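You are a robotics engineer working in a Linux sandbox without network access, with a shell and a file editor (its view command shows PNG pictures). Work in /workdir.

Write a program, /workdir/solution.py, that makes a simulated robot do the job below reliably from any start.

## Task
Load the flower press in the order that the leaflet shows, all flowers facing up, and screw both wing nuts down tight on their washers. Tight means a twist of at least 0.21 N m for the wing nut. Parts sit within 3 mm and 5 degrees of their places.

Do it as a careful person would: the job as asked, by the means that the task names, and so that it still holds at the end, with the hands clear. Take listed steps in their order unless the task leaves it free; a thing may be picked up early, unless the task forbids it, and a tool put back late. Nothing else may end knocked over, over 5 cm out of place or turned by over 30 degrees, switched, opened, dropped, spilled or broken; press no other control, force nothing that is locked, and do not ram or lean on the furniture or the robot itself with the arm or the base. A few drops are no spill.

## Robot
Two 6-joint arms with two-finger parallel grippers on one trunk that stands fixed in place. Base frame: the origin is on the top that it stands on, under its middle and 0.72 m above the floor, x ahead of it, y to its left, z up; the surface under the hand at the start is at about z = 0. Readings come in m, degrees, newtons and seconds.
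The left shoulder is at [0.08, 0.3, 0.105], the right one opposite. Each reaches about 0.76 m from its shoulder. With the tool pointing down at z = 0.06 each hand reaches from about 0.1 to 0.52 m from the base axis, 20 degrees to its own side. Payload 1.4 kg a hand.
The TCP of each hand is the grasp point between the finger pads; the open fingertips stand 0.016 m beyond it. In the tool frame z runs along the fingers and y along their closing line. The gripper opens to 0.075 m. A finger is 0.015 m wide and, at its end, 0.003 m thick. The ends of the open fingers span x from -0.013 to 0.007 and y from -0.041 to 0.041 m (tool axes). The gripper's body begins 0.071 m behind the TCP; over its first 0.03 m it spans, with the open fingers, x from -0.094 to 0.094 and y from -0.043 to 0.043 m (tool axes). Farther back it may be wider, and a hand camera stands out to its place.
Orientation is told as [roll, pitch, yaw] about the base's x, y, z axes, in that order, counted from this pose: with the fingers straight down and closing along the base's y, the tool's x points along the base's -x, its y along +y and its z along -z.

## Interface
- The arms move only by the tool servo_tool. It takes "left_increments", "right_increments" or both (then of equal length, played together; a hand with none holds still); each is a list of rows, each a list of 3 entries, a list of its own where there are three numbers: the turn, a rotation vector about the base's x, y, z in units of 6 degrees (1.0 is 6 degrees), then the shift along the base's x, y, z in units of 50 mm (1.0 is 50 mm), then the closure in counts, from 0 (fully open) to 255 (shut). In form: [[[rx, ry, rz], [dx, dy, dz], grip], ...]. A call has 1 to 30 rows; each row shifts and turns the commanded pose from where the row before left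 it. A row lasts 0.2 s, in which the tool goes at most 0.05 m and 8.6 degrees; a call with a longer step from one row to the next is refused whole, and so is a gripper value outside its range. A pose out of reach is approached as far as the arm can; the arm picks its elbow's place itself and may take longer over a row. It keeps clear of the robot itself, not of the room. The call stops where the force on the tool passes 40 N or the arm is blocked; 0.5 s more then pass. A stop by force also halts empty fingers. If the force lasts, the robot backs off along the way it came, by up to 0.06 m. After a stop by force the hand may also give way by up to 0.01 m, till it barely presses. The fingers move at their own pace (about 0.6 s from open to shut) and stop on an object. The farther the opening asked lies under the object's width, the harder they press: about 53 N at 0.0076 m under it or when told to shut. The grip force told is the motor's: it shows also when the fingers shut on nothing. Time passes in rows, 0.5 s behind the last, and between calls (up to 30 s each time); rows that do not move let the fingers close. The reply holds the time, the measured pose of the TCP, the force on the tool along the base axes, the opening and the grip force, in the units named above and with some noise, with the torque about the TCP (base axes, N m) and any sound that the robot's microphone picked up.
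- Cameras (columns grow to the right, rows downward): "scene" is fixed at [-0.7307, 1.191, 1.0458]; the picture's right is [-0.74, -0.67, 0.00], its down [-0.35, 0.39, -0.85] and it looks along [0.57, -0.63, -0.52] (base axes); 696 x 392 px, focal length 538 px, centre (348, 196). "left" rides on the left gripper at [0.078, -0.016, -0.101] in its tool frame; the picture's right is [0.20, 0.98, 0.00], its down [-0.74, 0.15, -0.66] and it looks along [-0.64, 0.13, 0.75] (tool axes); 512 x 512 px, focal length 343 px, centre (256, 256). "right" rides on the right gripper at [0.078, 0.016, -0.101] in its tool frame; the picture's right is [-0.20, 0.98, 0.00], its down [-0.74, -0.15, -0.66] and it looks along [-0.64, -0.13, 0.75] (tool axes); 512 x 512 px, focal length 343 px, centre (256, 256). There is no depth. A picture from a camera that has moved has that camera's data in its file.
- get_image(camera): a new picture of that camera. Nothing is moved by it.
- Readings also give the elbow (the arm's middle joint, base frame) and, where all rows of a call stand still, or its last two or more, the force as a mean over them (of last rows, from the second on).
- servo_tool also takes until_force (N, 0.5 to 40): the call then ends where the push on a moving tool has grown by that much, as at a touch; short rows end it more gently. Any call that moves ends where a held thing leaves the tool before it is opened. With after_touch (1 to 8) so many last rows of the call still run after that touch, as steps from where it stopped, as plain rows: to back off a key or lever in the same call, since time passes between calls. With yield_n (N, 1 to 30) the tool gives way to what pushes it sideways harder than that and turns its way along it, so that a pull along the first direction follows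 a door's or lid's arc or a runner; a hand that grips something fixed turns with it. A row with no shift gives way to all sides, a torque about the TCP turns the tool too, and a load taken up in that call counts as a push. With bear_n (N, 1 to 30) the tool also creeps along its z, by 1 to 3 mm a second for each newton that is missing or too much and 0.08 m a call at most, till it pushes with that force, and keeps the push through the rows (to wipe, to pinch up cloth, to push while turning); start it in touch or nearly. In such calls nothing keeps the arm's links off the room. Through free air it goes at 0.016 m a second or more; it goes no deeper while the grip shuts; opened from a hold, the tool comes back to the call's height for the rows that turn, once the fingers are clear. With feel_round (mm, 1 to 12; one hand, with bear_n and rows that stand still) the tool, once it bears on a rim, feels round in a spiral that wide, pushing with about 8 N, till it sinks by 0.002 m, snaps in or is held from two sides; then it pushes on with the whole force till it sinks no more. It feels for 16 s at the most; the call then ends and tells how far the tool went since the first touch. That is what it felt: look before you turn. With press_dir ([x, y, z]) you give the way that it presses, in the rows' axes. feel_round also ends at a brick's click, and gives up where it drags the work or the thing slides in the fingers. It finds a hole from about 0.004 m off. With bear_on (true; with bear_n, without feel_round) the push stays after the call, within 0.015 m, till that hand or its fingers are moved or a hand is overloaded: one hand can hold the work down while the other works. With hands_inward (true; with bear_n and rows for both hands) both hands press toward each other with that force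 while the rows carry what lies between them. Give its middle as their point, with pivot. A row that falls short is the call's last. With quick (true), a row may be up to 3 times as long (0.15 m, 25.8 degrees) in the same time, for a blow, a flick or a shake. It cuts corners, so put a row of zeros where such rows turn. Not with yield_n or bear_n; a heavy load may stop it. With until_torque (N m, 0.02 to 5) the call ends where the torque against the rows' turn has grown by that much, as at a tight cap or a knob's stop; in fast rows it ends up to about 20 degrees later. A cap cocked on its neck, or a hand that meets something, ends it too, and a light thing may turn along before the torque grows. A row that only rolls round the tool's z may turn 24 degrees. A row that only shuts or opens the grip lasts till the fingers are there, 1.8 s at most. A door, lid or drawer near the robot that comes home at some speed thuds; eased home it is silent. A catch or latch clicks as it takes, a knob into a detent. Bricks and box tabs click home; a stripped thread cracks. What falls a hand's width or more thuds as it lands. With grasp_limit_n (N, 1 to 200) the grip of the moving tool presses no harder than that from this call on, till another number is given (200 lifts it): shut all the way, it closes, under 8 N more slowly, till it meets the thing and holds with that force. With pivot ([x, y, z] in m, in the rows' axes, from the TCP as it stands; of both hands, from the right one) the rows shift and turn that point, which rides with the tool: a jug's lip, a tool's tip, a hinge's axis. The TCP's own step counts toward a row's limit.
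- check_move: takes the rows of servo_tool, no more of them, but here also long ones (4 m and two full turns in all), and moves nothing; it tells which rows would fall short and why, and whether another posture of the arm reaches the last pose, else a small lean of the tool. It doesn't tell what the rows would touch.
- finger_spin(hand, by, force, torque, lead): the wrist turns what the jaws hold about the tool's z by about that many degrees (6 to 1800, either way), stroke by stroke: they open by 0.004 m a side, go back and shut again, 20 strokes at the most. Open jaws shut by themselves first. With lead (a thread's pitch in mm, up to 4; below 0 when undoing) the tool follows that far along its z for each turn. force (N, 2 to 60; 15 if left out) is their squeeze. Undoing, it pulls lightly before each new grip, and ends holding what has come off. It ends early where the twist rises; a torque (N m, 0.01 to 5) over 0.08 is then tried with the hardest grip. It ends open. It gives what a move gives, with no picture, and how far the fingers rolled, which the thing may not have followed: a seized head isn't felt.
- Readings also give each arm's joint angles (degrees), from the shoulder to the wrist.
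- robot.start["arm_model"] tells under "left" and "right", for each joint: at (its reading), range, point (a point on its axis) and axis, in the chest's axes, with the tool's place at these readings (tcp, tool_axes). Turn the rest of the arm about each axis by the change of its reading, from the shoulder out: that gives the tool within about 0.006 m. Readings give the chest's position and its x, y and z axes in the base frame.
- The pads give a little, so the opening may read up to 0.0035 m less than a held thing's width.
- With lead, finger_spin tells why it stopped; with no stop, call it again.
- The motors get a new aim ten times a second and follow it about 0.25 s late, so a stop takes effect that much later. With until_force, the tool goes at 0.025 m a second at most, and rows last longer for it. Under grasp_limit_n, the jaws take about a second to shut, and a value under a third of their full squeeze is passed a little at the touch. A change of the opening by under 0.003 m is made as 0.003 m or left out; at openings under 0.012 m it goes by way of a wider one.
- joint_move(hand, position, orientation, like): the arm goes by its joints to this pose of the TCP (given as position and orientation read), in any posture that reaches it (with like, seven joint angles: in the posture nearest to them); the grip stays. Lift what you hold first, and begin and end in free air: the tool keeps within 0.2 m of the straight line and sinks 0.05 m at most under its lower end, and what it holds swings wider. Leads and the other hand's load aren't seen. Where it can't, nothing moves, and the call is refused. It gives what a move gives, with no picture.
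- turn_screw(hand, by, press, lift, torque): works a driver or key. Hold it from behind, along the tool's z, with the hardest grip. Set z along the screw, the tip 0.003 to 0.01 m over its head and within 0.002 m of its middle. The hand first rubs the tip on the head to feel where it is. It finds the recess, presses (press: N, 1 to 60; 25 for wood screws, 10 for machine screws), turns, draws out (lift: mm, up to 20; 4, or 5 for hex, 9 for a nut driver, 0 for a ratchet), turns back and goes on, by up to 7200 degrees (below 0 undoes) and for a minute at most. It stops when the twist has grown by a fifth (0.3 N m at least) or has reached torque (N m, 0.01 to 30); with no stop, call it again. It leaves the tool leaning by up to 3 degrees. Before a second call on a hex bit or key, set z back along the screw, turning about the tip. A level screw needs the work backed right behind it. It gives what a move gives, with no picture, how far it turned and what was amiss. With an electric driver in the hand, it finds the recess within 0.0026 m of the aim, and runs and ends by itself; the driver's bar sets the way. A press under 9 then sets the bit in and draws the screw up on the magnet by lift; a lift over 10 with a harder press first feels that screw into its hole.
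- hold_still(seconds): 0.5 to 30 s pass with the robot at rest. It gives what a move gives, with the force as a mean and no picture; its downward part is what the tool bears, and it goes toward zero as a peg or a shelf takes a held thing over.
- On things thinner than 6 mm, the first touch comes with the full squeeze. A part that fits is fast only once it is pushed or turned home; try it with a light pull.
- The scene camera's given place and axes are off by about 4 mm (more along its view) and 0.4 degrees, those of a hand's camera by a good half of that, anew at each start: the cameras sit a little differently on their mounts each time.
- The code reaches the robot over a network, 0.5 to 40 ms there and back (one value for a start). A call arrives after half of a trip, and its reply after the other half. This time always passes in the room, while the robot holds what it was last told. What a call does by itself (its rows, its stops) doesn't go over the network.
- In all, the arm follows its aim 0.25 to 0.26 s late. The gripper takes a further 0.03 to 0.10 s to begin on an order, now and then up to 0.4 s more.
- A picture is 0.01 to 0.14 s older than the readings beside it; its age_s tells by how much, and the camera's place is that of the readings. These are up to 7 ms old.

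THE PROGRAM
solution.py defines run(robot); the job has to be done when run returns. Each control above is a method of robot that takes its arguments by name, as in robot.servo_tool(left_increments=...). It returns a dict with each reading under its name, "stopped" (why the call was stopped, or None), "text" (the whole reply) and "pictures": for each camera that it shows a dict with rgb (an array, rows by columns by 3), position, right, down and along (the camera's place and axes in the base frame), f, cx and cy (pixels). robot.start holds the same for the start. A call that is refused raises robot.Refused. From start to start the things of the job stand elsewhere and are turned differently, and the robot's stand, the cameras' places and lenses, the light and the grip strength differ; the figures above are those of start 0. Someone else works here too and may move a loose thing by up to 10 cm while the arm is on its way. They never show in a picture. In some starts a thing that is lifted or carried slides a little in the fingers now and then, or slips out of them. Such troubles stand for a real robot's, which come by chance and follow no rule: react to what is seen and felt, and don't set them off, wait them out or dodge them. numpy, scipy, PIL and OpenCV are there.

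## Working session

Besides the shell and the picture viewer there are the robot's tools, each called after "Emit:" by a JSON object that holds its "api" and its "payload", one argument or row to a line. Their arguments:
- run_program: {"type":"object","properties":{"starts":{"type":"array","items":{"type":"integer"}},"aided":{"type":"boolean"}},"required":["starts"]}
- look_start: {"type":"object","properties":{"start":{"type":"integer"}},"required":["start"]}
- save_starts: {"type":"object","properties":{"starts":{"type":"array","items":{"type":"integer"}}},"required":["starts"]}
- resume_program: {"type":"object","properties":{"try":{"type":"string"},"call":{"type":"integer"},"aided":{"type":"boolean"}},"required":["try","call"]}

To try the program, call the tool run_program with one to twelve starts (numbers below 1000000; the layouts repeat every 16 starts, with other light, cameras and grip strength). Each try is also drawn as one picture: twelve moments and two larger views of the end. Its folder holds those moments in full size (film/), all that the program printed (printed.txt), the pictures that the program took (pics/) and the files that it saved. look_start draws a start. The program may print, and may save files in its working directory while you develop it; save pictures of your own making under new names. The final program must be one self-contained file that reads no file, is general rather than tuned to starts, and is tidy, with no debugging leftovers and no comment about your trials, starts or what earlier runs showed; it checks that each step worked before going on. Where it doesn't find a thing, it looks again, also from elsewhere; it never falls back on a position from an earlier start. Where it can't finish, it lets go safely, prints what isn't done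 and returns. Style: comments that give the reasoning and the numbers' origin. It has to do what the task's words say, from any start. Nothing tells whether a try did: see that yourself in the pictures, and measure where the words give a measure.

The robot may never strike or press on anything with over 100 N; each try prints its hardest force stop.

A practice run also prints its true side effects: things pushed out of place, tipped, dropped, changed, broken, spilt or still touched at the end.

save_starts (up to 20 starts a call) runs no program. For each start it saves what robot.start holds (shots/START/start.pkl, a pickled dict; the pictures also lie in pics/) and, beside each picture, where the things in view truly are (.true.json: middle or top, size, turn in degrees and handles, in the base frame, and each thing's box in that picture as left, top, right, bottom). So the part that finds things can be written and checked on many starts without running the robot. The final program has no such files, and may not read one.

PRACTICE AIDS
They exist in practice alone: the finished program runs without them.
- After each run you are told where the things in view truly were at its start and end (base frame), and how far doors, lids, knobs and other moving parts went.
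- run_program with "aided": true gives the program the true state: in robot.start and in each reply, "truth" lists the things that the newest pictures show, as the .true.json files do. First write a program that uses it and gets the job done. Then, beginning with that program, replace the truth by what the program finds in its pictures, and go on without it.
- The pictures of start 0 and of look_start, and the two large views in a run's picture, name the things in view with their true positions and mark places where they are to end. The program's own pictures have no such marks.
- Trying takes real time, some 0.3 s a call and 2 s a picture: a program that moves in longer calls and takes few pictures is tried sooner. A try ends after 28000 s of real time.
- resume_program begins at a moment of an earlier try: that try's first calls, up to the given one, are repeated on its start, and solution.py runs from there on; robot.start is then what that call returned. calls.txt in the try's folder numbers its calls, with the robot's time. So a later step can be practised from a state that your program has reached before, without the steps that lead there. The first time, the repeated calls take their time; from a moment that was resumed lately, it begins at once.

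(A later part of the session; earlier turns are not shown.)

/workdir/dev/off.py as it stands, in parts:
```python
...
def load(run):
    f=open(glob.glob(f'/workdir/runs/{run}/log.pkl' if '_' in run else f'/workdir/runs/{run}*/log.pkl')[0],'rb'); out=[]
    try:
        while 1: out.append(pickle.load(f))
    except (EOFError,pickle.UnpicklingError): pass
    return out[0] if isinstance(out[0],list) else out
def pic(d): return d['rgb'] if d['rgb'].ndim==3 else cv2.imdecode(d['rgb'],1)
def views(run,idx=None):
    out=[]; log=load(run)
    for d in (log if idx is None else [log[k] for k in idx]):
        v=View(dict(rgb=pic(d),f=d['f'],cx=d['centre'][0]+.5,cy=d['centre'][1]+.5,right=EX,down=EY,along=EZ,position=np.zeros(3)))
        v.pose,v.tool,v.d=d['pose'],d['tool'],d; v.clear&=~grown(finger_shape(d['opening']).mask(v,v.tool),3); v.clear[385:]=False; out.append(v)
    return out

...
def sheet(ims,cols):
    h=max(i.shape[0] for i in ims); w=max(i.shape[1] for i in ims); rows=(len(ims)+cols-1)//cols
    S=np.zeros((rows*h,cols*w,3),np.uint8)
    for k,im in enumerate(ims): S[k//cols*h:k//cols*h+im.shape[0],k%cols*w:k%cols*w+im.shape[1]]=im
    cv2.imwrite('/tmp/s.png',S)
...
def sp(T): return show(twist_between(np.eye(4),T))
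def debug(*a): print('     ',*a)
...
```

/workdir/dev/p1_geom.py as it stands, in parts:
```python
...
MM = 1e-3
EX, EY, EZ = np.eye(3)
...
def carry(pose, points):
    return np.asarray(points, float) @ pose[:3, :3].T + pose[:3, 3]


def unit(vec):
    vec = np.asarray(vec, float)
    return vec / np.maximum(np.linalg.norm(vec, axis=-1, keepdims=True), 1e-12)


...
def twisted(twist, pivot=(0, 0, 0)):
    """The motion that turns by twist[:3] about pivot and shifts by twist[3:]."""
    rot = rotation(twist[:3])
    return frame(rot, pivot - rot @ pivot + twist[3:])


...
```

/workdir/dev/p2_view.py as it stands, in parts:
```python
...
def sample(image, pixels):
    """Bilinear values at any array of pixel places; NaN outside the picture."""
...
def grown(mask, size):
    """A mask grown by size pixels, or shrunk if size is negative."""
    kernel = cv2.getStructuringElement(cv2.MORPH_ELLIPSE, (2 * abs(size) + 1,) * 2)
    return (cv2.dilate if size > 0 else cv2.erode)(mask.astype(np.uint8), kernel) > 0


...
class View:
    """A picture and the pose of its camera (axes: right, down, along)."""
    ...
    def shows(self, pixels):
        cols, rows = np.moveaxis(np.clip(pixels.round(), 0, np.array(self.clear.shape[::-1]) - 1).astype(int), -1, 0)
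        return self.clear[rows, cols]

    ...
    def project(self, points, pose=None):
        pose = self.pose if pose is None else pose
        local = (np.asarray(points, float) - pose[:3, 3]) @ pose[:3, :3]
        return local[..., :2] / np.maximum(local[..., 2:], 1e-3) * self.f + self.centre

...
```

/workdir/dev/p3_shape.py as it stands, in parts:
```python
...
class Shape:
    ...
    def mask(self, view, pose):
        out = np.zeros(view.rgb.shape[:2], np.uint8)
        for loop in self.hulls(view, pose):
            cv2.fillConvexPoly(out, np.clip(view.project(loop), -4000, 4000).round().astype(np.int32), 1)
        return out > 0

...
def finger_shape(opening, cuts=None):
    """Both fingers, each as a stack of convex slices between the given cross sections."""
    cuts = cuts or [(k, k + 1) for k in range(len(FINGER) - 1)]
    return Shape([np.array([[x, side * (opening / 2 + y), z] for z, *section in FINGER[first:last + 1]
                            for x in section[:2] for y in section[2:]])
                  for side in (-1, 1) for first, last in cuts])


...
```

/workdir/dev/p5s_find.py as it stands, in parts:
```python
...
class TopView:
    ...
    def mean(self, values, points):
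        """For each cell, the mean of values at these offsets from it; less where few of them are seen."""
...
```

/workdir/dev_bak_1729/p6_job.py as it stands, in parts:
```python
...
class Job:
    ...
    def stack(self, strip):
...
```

```bash
cd /workdir/runs; for s in 112 113 114 115 116 117 118 119; do echo == $s; grep -E "placed|RECOVER" 031_start$s/debug.txt | cut -c1-150 | head -22; done
```

```text
== 112
[17 #57] RECOVER the pad is not where it was seen
[18 #60] placed pad [ 0.16  1.41  0.28 -0.64 -0.07 -1.11] 0.5 pad
[28 #93] RECOVER the pad is not where it was seen
[29 #96] placed pad [ 0.14  1.34  0.23 -0.77  0.03 -1.18] 0.51 pad
[65 #241] placed pad [ 0.08  0.13  0.15 -0.15  0.86  0.25] 0.61 pad
[71 #273] placed pink [ 0.04  0.21  0.06 -1.08 -0.08  0.56] 0.7 pink
[78 #307] placed pad [ 0.02 -0.01  0.15 -0.52  0.05  0.34] 0.62 pink
[90 #353] RECOVER the pad lies where neither hand gets at it
[91 #356] placed pad [ 0.03  0.05  0.13 -0.63 -0.02  0.53] 0.63 pink
[121 #497] RECOVER the pad lies where neither hand gets at it
[122 #500] placed pad [ 0.06  0.05  0.19 -0.57  0.05  0.35] 0.65 pink
[152 #641] RECOVER the pad lies where neither hand gets at it
[153 #644] placed pad [-0.03 -0.08  0.17 -0.54  0.02  0.57] 0.62 pink
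[183 #785] RECOVER the pad lies where neither hand gets at it
[184 #788] placed pad [-0.01  0.03  0.17 -0.63 -0.02  0.59] 0.63 pink
[214 #925] RECOVER the pad lies where neither hand gets at it
[215 #928] placed pad [ 0.07  0.02  0.16 -0.59  0.01  0.47] 0.63 pink
== 113
[22 #80] placed pad [ 0.08  0.18 -0.03 -0.83  1.23  0.23] 0.65 pad
[29 #107] placed pink [ 0.03  0.11 -0.11  0.38 -1.16  0.26] 0.75 pink
[35 #135] placed pad [ 0.39  0.39  0.13 -1.23 -0.19  1.04] 0.64 pad
[51 #213] placed yellow [ 0.13  0.1   0.03 -0.99 -1.38  0.41] 0.67 yellow
[58 #237] placed pad [ 0.08  0.08 -0.01 -0.42 -1.14  0.01] 0.64 pad
[64 #265] placed purple [ 0.16  1.07 -0.12 -1.18  0.13  2.38] 0.61 purple
[85 #349] RECOVER the purple lies where neither hand gets at it
[86 #352] placed purple [ 0.03  1.15 -0.18 -1.31  0.15  2.59] 0.57 purple
[92 #374] RECOVER the purple lies where neither hand gets at it
[93 #376] placed purple [ 0.07  1.06 -0.13 -1.3   0.16  2.56] 0.62 purple
[123 #500] RECOVER no purple is to be found
[124 #504] placed purple [ 0.17  1.05 -0.12 -1.19  0.12  2.43] 0.6 purple
[128 #517] RECOVER the purple lies where neither hand gets at it
[129 #520] placed purple [ 0.11  1.   -0.1  -1.18  0.12  2.3 ] 0.65 purple
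[159 #651] RECOVER no purple is to be found
[160 #654] placed purple [ 0.17  0.92 -0.1  -0.98  0.08  2.08] 0.65 purple
== 114
[22 #77] placed pad [ 0.15  0.21  0.07 -1.34  0.29  0.15] 0.68 pad
[28 #113] placed pink [ 0.1   0.18 -0.08 -1.1   0.52  0.32] 0.71 pink
[35 #148] placed pad [ 0.17  0.13  0.11 -0.63 -0.46  0.  ] 0.7 pad
[47 #204] placed yellow [ 0.08  0.17 -0.    0.65  0.63  0.31] 0.64 yellow
[53 #229] placed pad [ 0.1   0.19  0.13 -0.96 -1.09 -0.12] 0.66 pad
[59 #252] placed purple [ 0.11  0.98  0.09 -1.86 -0.51  2.12] 0.61 purple
[80 #336] RECOVER the pad is in the way, and neither hand gets at it
[81 #339] placed purple [ 0.14  0.8   0.14 -1.71 -0.6   1.74] 0.66 purple
[81 #339] RECOVER the purple lies where neither hand gets at it
[82 #341] placed purple [ 0.08  1.    0.09 -1.95 -0.49  2.23] 0.63 purple
[84 #348] RECOVER the purple is not where it was seen
[85 #351] placed purple [ 0.12  1.06  0.08 -1.93 -0.51  2.26] 0.61 purple
[89 #364] RECOVER the purple lies where neither hand gets at it
[90 #367] placed purple [ 0.09  1.01  0.09 -2.   -0.5   2.32] 0.62 purple
[123 #515] RECOVER the pad was missed by the left hand
[124 #518] placed purple [ 0.15  0.79  0.12 -1.73 -0.6   1.73] 0.67 purple
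== 115
[17 #57] RECOVER the pad is not where it was seen
[18 #60] placed pad [ 0.16  1.28  0.3  -0.72  0.21 -1.39] 0.51 pad
[28 #93] RECOVER the pad is not where it was seen
[29 #96] placed pad [ 0.21  1.27  0.29 -0.73  0.12 -1.44] 0.5 pad
[60 #222] RECOVER the pad is not where it was seen
[61 #225] placed pad [ 0.19  1.27  0.3  -0.75  0.14 -1.37] 0.5 pad
[92 #351] RECOVER the pad is not where it was seen
[93 #354] placed pad [ 0.17  1.25  0.23 -0.78  0.17 -1.47] 0.5 pad
[124 #481] RECOVER the pad lies with no room for the fingers
[125 #484] placed pad [ 0.13  1.3   0.29 -0.8   0.16 -1.34] 0.5 pad
[150 #598] RECOVER the right arm cannot follow its path
[151 #602] placed pad [ 0.13  1.23  0.28 -0.63  0.16 -1.4 ] 0.48 pink
== 116
[22 #81] placed pad [ 0.14  0.29  0.23 -1.63  0.14  0.74] 0.67 pad
[31 #117] placed pink [ 0.03  0.11 -0.2  -0.52 -0.59  0.64] 0.69 pink
[38 #146] placed pad [-0.05 -0.22  0.05 -0.38 -1.25  0.5 ] 0.59 pad
[48 #199] placed yellow [ 0.45  0.62 -0.11 -0.62  1.72  2.26] 0.62 yellow
[60 #247] RECOVER the right arm cannot follow its path
[61 #251] placed yellow [ 0.44  0.67 -0.09 -0.69  1.74  2.32] 0.6 yellow
[73 #299] RECOVER the right arm cannot follow its path
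[74 #303] placed yellow [ 0.06  0.11 -0.02  0.28  1.65  0.72] 0.52 yellow
[80 #327] placed pad [-0.    0.09 -0.04 -0.87 -1.27  0.01] 0.59 pad
[89 #361] placed purple [ 0.19  0.13 -0.56 -0.34 -0.57  0.55] 0.71 purple
[95 #384] placed pad [ 0.35  0.39 -0.29 -1.57 -0.27  0.91] 0.58 pad
[98 #400] RECOVER the lid has slipped out of the right hand
[99 #403] placed lid [-0.22 -1.53  0.02  0.44  0.25 -4.05] 0.4 pad
[106 #439] placed lid [-0.07  0.07  0.05  0.39 -0.28 -0.37] 0.51 lid
== 117
[17 #57] RECOVER the pad is not where it was seen
[18 #60] placed pad [ 0.18  1.26  0.05 -0.81 -0.18 -1.29] 0.5 pad
[28 #93] RECOVER the pad is not where it was seen
[29 #96] placed pad [ 0.2   1.14  0.01 -0.79 -0.15 -1.37] 0.49 pad
[60 #224] RECOVER the pad is not where it was seen
[61 #227] placed pad [ 0.2   1.16  0.03 -0.81 -0.26 -1.19] 0.5 pad
[97 #380] placed pad [ 0.05  0.23 -0.16 -1.74 -0.17  0.77] 0.61 pad
[103 #412] placed pink [-0.17 -0.02  0.01 -0.11 -0.95  0.37] 0.64 pink
[104 #416] RECOVER the pad lies with no room for the fingers
[105 #419] placed pad [-0.19  0.17  0.03 -0.49 -1.07 -3.39] 0.63 pink
[136 #559] RECOVER the pad is not where it was seen
[137 #562] placed pad [-0.23  0.13  0.   -0.56 -1.04 -3.32] 0.64 pink
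[171 #710] RECOVER the pad lies where neither hand gets at it
[172 #712] placed pad [-0.18  0.14  0.   -0.65 -1.07 -3.29] 0.63 pink
[208 #869] placed pad [-0.04  0.19  0.13 -1.39  0.09  0.43] 0.61 pad
[218 #914] placed yellow [-0.11  0.17  0.15 -1.26 -1.25  0.63] 0.61 yellow
[249 #1057] RECOVER the pad is not where it was seen
[250 #1060] placed pad [ 0.4   0.28 -0.07 -1.3  -0.3   4.15] 0.37 yellow
[281 #1187] RECOVER the pad is not where it was seen
[282 #1190] placed pad [ 0.1   2.17 -0.31 -1.46 -0.53  0.22] 0.37 yellow
[313 #1316] RECOVER the pad is not where it was seen
[314 #1319] placed pad [ 0.4   0.19 -0.07 -2.23 -0.2   4.79] 0.39 yellow
== 118
[19 #66] RECOVER the pad has slipped out of the left hand
[20 #68] placed pad [0.06 0.15 0.37 0.   0.32 1.24] 0.24 pad
[30 #101] RECOVER the pad is not where it was seen
[31 #104] placed pad [ 0.17  0.48 -0.29 -0.11  0.45  2.07] 0.15 pad
[73 #270] RECOVER the left hand does not reach [0.   0.01 0.08]
== 119
[23 #81] placed pad [ 0.36  0.65  0.11 -2.19 -1.14  1.64] 0.57 pad
[29 #105] placed pad [ 0.19  0.06  0.04  0.36 -0.61  3.82] 0.58 pad
[35 #129] placed pad [ 0.26 -0.1  -0.27 -1.19 -0.54  7.41] 0.61 pad
[43 #162] placed pad [-0.01  0.23  0.22  1.32 -0.47  0.3 ] 0.34 pad
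[57 #213] RECOVER the pad lies where neither hand gets at it
[58 #216] placed pad [-0.    0.15  0.25  1.18 -0.54  0.28] 0.31 pink
[63 #234] RECOVER the pad lies where neither hand gets at it
[64 #237] placed pad [ 0.01  0.2   0.24  1.24 -0.57  0.38] 0.31 pad
```

```bash
cd /workdir/dev; cat > /tmp/a.py <<'E'
exec(open('/workdir/dev/off.py').read())
ims=[]
for run,k,top in (('031_start113',64,.036),('031_start114',59,.036),('031_start119',23,.022),('031_start116',48,.030)):
    v=views(run,[k])[0]
    ims.append(cv2.resize(v.rgb.astype(np.uint8)[:385,60:460,::-1].copy(),None,fx=1.8,fy=1.8,interpolation=cv2.INTER_CUBIC))
    print(v.d['tag'],v.d['fixed'],sp(v.pose))
sheet(ims,2)
E
python3 /tmp/a.py
```

```text
press_view True [127.91  14.22   3.8  -14.22 138.45 185.54]
press_view True [127.82  13.96   4.18 -15.15 141.31 185.76]
press_view True [128.62  15.18   4.39 -16.46 144.06 192.78]
press_view True [128.08  14.62   4.2  -17.52 141.67 185.32]
```

View /tmp/s.png

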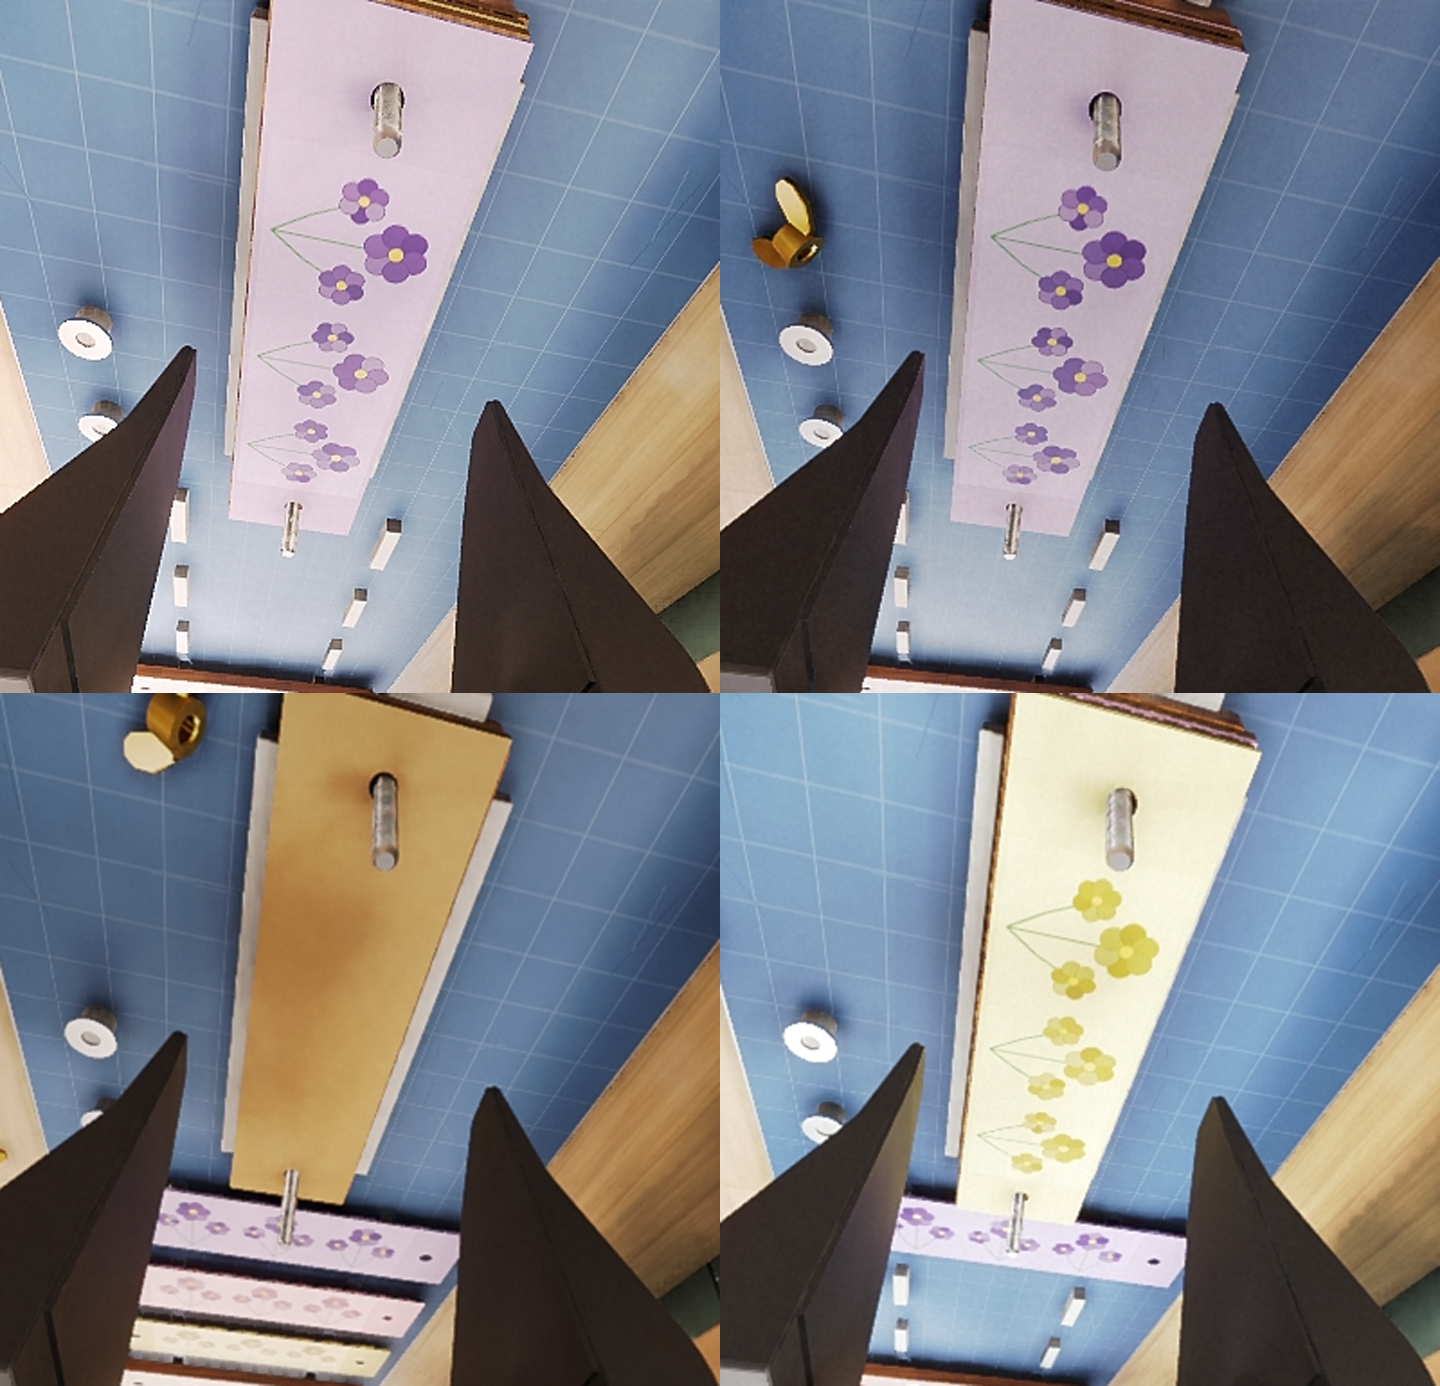

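```bash
cd /workdir/dev; cat > mkset.py <<'E'
exec(open('/workdir/dev/off.py').read())
import re,os
def T(a): return twisted(np.r_[np.radians(a[:3]),np.array(a[3:])*1e-3])
ROW={.145:'pad',.227:'pad',.309:'pad',.391:'pad',-.145:'purple',-.227:'pink',-.309:'yellow',-.39:'lid'}
out=[]
for d in sorted(glob.glob('/workdir/runs/02[5-7]_*')+glob.glob('/workdir/runs/031_*')):
    run=os.path.basename(d)
    if not os.path.exists(d+'/log.pkl'): continue
    try: log=load(run)
    except Exception: continue
    press=None; n=0
    L=open(d+'/debug.txt').read().split('\n')
    if any('restored' in l for l in L[:3]): continue
    first=True
    for l in L:
        m=re.match(r'\[(\d+) #\d+\] (\w+) (\w+)? ?\[([^\]]*)\](.*)',l)
        if not m: continue
        k,kind,name=int(m[1]),m[2],m[3]
        try: a=np.array(m[4].split(),float)
        except ValueError: continue
        if kind=='press': press=T(a); continue
        if kind in('note','hover') and name in('pad','pink','purple','yellow','lid'):
            P=T(a); row=min(ROW,key=lambda r:abs(r-P[1,3]))
            if abs(row-P[1,3])<.008 and abs(P[0,3])<.01 and abs(P[0,0])>.99 and (k<17 or (kind=='hover' and ROW[row]==name)):
                out.append(dict(run=run,k=k,kind=kind,said=name,true=ROW[row],pose=P,d=log[k]))
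        if kind=='placed':
            out.append(dict(run=run,k=k,kind=kind,said=name,rel=T(a),press=press,rest=m[5],d=log[k]))
    print(run,len(out))
for o in out: o['d']={k:v for k,v in o['d'].items() if k!='truth'}
pickle.dump(out,open('/tmp/set.pkl','wb'))
E
python3 mkset.py; cat > /tmp/a.py <<'E'
exec(open('/workdir/dev/off.py').read())
S=pickle.load(open('/tmp/set.pkl','rb'))
def mk(d):
    v=View(dict(rgb=pic(d),f=d['f'],cx=d['centre'][0]+.5,cy=d['centre'][1]+.5,right=EX,down=EY,along=EZ,position=np.zeros(3)))
    v.pose,v.tool,v.d=d['pose'],d['tool'],d; v.clear&=~grown(finger_shape(d['opening']).mask(v,v.tool),3); v.clear[385:]=False; return v
ims=[]
g=np.stack(np.broadcast_arrays(np.arange(-100,100,.25)[None,:],np.arange(30,-30,-.25)[:,None],0),-1)*MM
for name in('purple','pink','yellow','lid','pad'):
    c=[o for o in S if o['kind']=='hover' and o['true']==name]
    print(name,len(c))
    for o in (c[0],c[-1]):
        v=mk(o['d']); im=np.nan_to_num(sample(v.rgb,v.project(carry(o['pose'],g)))).astype(np.uint8)[...,::-1].copy()
        for x in range(0,800,40): im[::6,x]=0
        for y in range(0,240,40): im[y,::6]=0
        ims.append(im)
sheet(ims,2)
E
python3 /tmp/a.py
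```

```text
025_start100 0
025_start102 0
025_start103 0
025_start105 0
025_start107 0
025_start108 0
025_start109 0
025_start110 0
025_start111 0
025_start96 0
025_start97 0
025_start99 0
026_start108 31
026_start109 64
026_start110 88
026_start98 108
027_start108 155
027_start109 201
027_start110 243
027_start98 284
031_start112 319
031_start113 365
031_start114 411
031_start115 440
031_start116 483
031_start117 534
031_start118 560
031_start119 595
purple 8
pink 9
yellow 9
lid 5
pad 55
```

View /tmp/s.png

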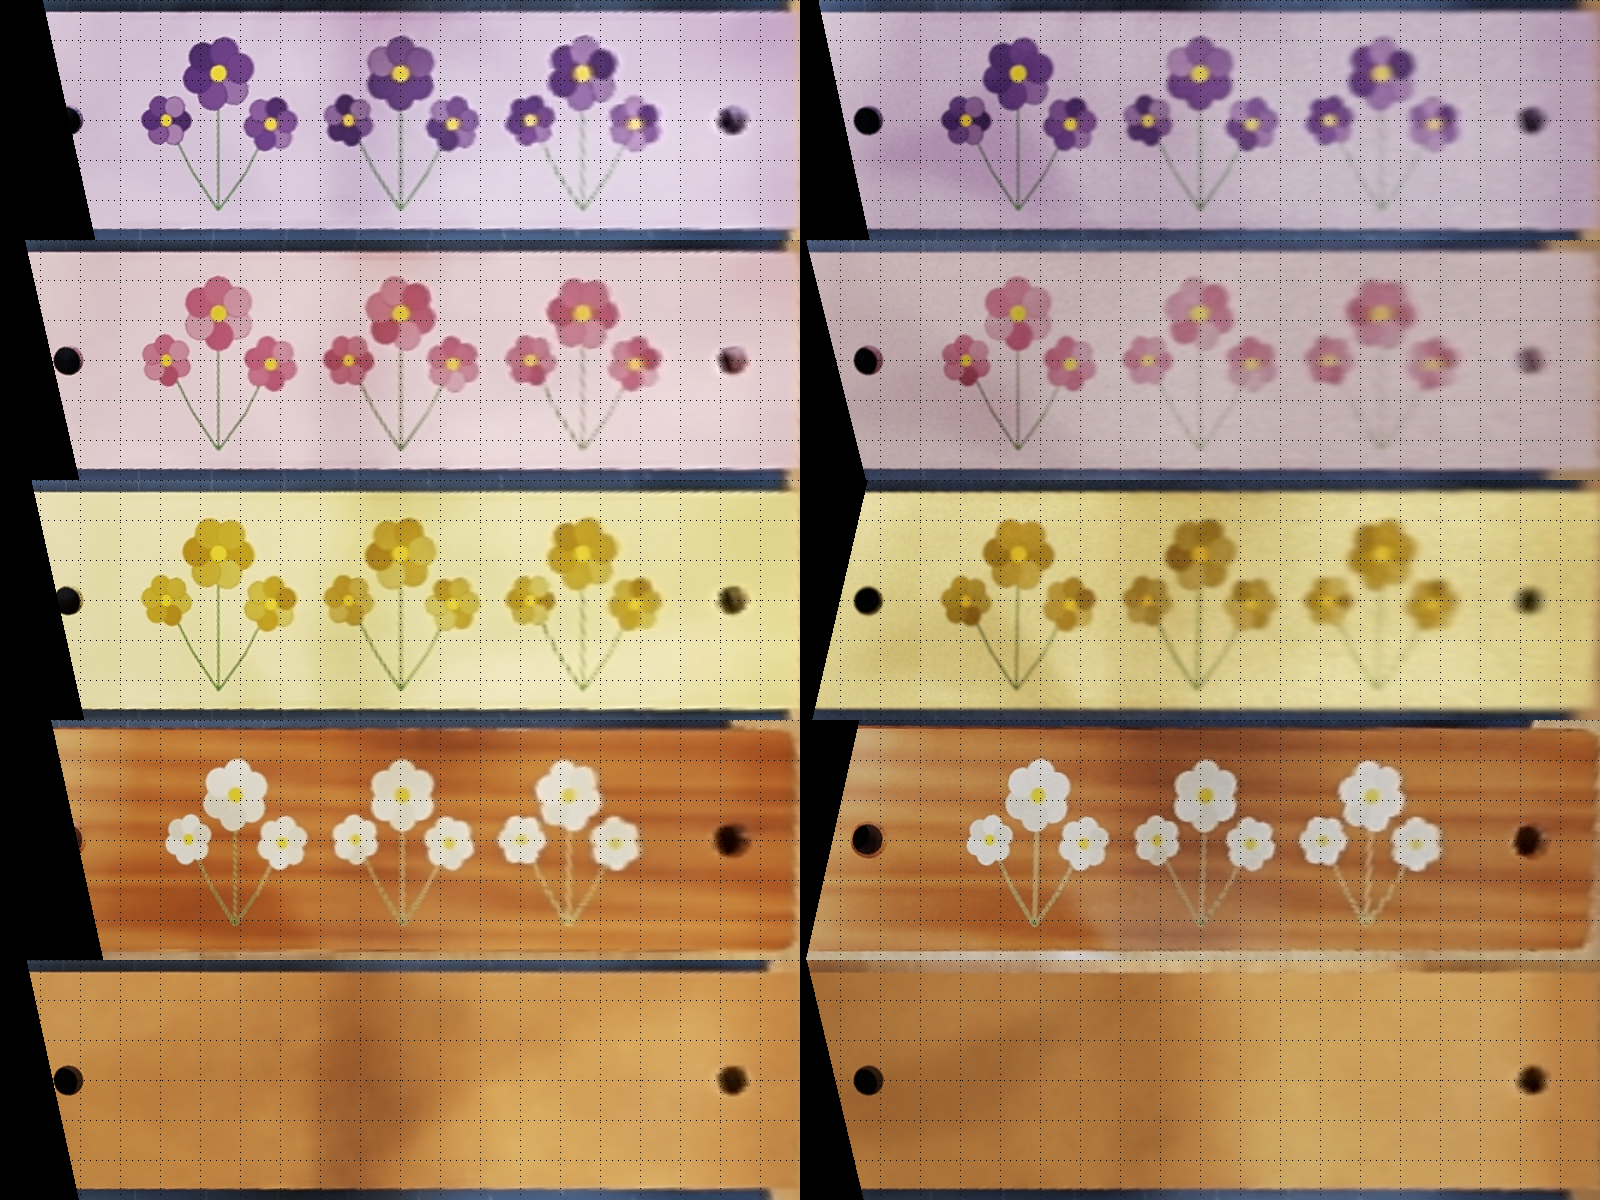

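```bash
cd /workdir/dev; cat >> off.py <<'E'
def mk(d):
    v=View(dict(rgb=pic(d),f=d['f'],cx=d['centre'][0]+.5,cy=d['centre'][1]+.5,right=EX,down=EY,along=EZ,position=np.zeros(3)))
    v.pose,v.tool,v.d=d['pose'],d['tool'],d; v.clear&=~grown(finger_shape(d['opening']).mask(v,v.tool),3); v.clear[385:]=False; return v
E
cat > /tmp/a.py <<'E'
exec(open('/workdir/dev/off.py').read())
S=pickle.load(open('/tmp/set.pkl','rb'))
PRINTED=np.stack(np.meshgrid(np.arange(-68,69,2),np.arange(-22,23,2),[0]),-1)[:,:,0]
BL=np.any([np.linalg.norm(PRINTED-[b+x,y,0],axis=-1)<r for b in(-44.5,0,44.5) for x,y,r in((0,11.5,8.3),(-12.7,0,6),(12.7,-.5,6))],0).astype(np.float32)
def po(view,pose):
    px=view.project(carry(pose,PRINTED*MM)); shown=view.shows(px).astype(np.float32)
    if shown.mean()<.25: return None
    level=np.log(np.nan_to_num(sample(view.smooth,px))+5)
    def detail(a):
        blur=lambda a:cv2.GaussianBlur(a,(0,0),3,borderType=cv2.BORDER_CONSTANT)
        return (a-blur(a*shown)/(blur(shown)+1e-6))*shown
    det=np.stack([detail(level[...,c]) for c in range(3)],-1)
    res=[]
    for w in(1,-1):
        p=detail(np.ascontiguousarray(BL[::w,::w])); ab=-(p[...,None]*det).sum((0,1))/(p**2).sum()
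        res.append((ab,np.linalg.norm(ab)*np.sqrt((p**2).sum()/(det**2).sum()),w))
    ab,c,w=max(res,key=lambda r:np.linalg.norm(r[0]))
    g=np.median(level[(shown>0)&(BL[::w,::w]==0)],0)
    return ab,c,w,g[0]-g[2],g[0]-g[1],shown.mean()
R={}
TH={'pad':.004,'lid':.01}
for o in S:
    if o['kind']=='placed': continue
    v=mk(o['d']); r=po(v,o['pose'])
    if r is None: continue
    R.setdefault((o['true'],o['kind']),[]).append(np.r_[np.linalg.norm(r[0]),r[1],r[2]*np.sign(o['pose'][0,0]),r[3],r[4],r[5],unit(r[0])])
for k in sorted(R):
    a=np.array(R[k]); print(k,len(a)); print('   min',a.min(0),'\n   med',np.median(a,0),'\n   max',a.max(0))
E
python3 /tmp/a.py
```

```text
('lid', 'hover') 5
   min [ 0.7   0.58  1.    0.96  0.39  1.   -0.17 -0.5  -0.88] 
   med [ 0.78  0.58  1.    1.17  0.46  1.   -0.16 -0.48 -0.86] 
   max [ 0.81  0.62  1.    1.29  0.52  1.   -0.14 -0.46 -0.85]
('lid', 'note') 14
   min [ 0.22  0.22 -1.    0.66  0.23  0.41 -0.16 -0.46 -0.91] 
   med [ 0.48  0.51  1.    1.06  0.41  0.68 -0.14 -0.46 -0.88] 
   max [ 0.78  0.69  1.    1.16  0.46  0.95 -0.11 -0.4  -0.87]
('pad', 'hover') 55
   min [ 0.    0.01 -1.    0.58  0.16  1.   -0.66 -0.9  -0.29] 
   med [ 0.01  0.07 -1.    0.91  0.33  1.    0.21  0.49  0.84] 
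   max [0.08 0.18 1.   1.03 0.38 1.   0.67 0.67 1.  ]
('pad', 'note') 125
   min [ 0.    0.03 -1.    0.32  0.09  0.49 -0.71 -0.66 -0.52] 
   med [0.01 0.11 1.   0.52 0.16 0.92 0.11 0.24 0.96] 
   max [0.05 0.18 1.   0.83 0.25 1.   0.24 0.57 1.  ]
('pink', 'hover') 9
   min [0.26 0.69 1.   0.   0.05 1.   0.15 0.72 0.59] 
   med [0.34 0.71 1.   0.09 0.1  1.   0.26 0.74 0.63] 
   max [0.58 0.73 1.   0.19 0.14 1.   0.29 0.75 0.66]
('pink', 'note') 41
   min [0.23 0.39 1.   0.03 0.07 0.69 0.2  0.67 0.61] 
   med [0.42 0.73 1.   0.08 0.1  0.73 0.25 0.72 0.65] 
   max [0.59 0.78 1.   0.1  0.11 1.   0.29 0.75 0.71]
('purple', 'hover') 8
   min [ 0.59  0.66  1.   -0.03  0.04  1.    0.43  0.75  0.36] 
   med [0.66 0.68 1.   0.02 0.09 1.   0.47 0.79 0.39] 
   max [0.84 0.7  1.   0.12 0.14 1.   0.49 0.82 0.44]
('purple', 'note') 71
   min [ 0.35  0.46  1.   -0.06  0.05  0.49  0.43  0.68  0.37] 
   med [ 0.63  0.69  1.   -0.02  0.09  0.57  0.48  0.73  0.47] 
   max [0.86 0.79 1.   0.02 0.13 1.   0.52 0.82 0.54]
('yellow', 'hover') 9
   min [0.85 0.78 1.   0.2  0.02 1.   0.12 0.21 0.91] 
   med [0.92 0.79 1.   0.28 0.04 1.   0.14 0.24 0.96] 
   max [0.98 0.81 1.   0.45 0.07 1.   0.21 0.35 0.97]
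('yellow', 'note') 42
   min [0.57 0.69 1.   0.18 0.02 0.94 0.12 0.19 0.94] 
   med [0.75 0.78 1.   0.3  0.03 1.   0.15 0.25 0.96] 
   max [0.81 0.81 1.   0.35 0.06 1.   0.18 0.28 0.97]
```

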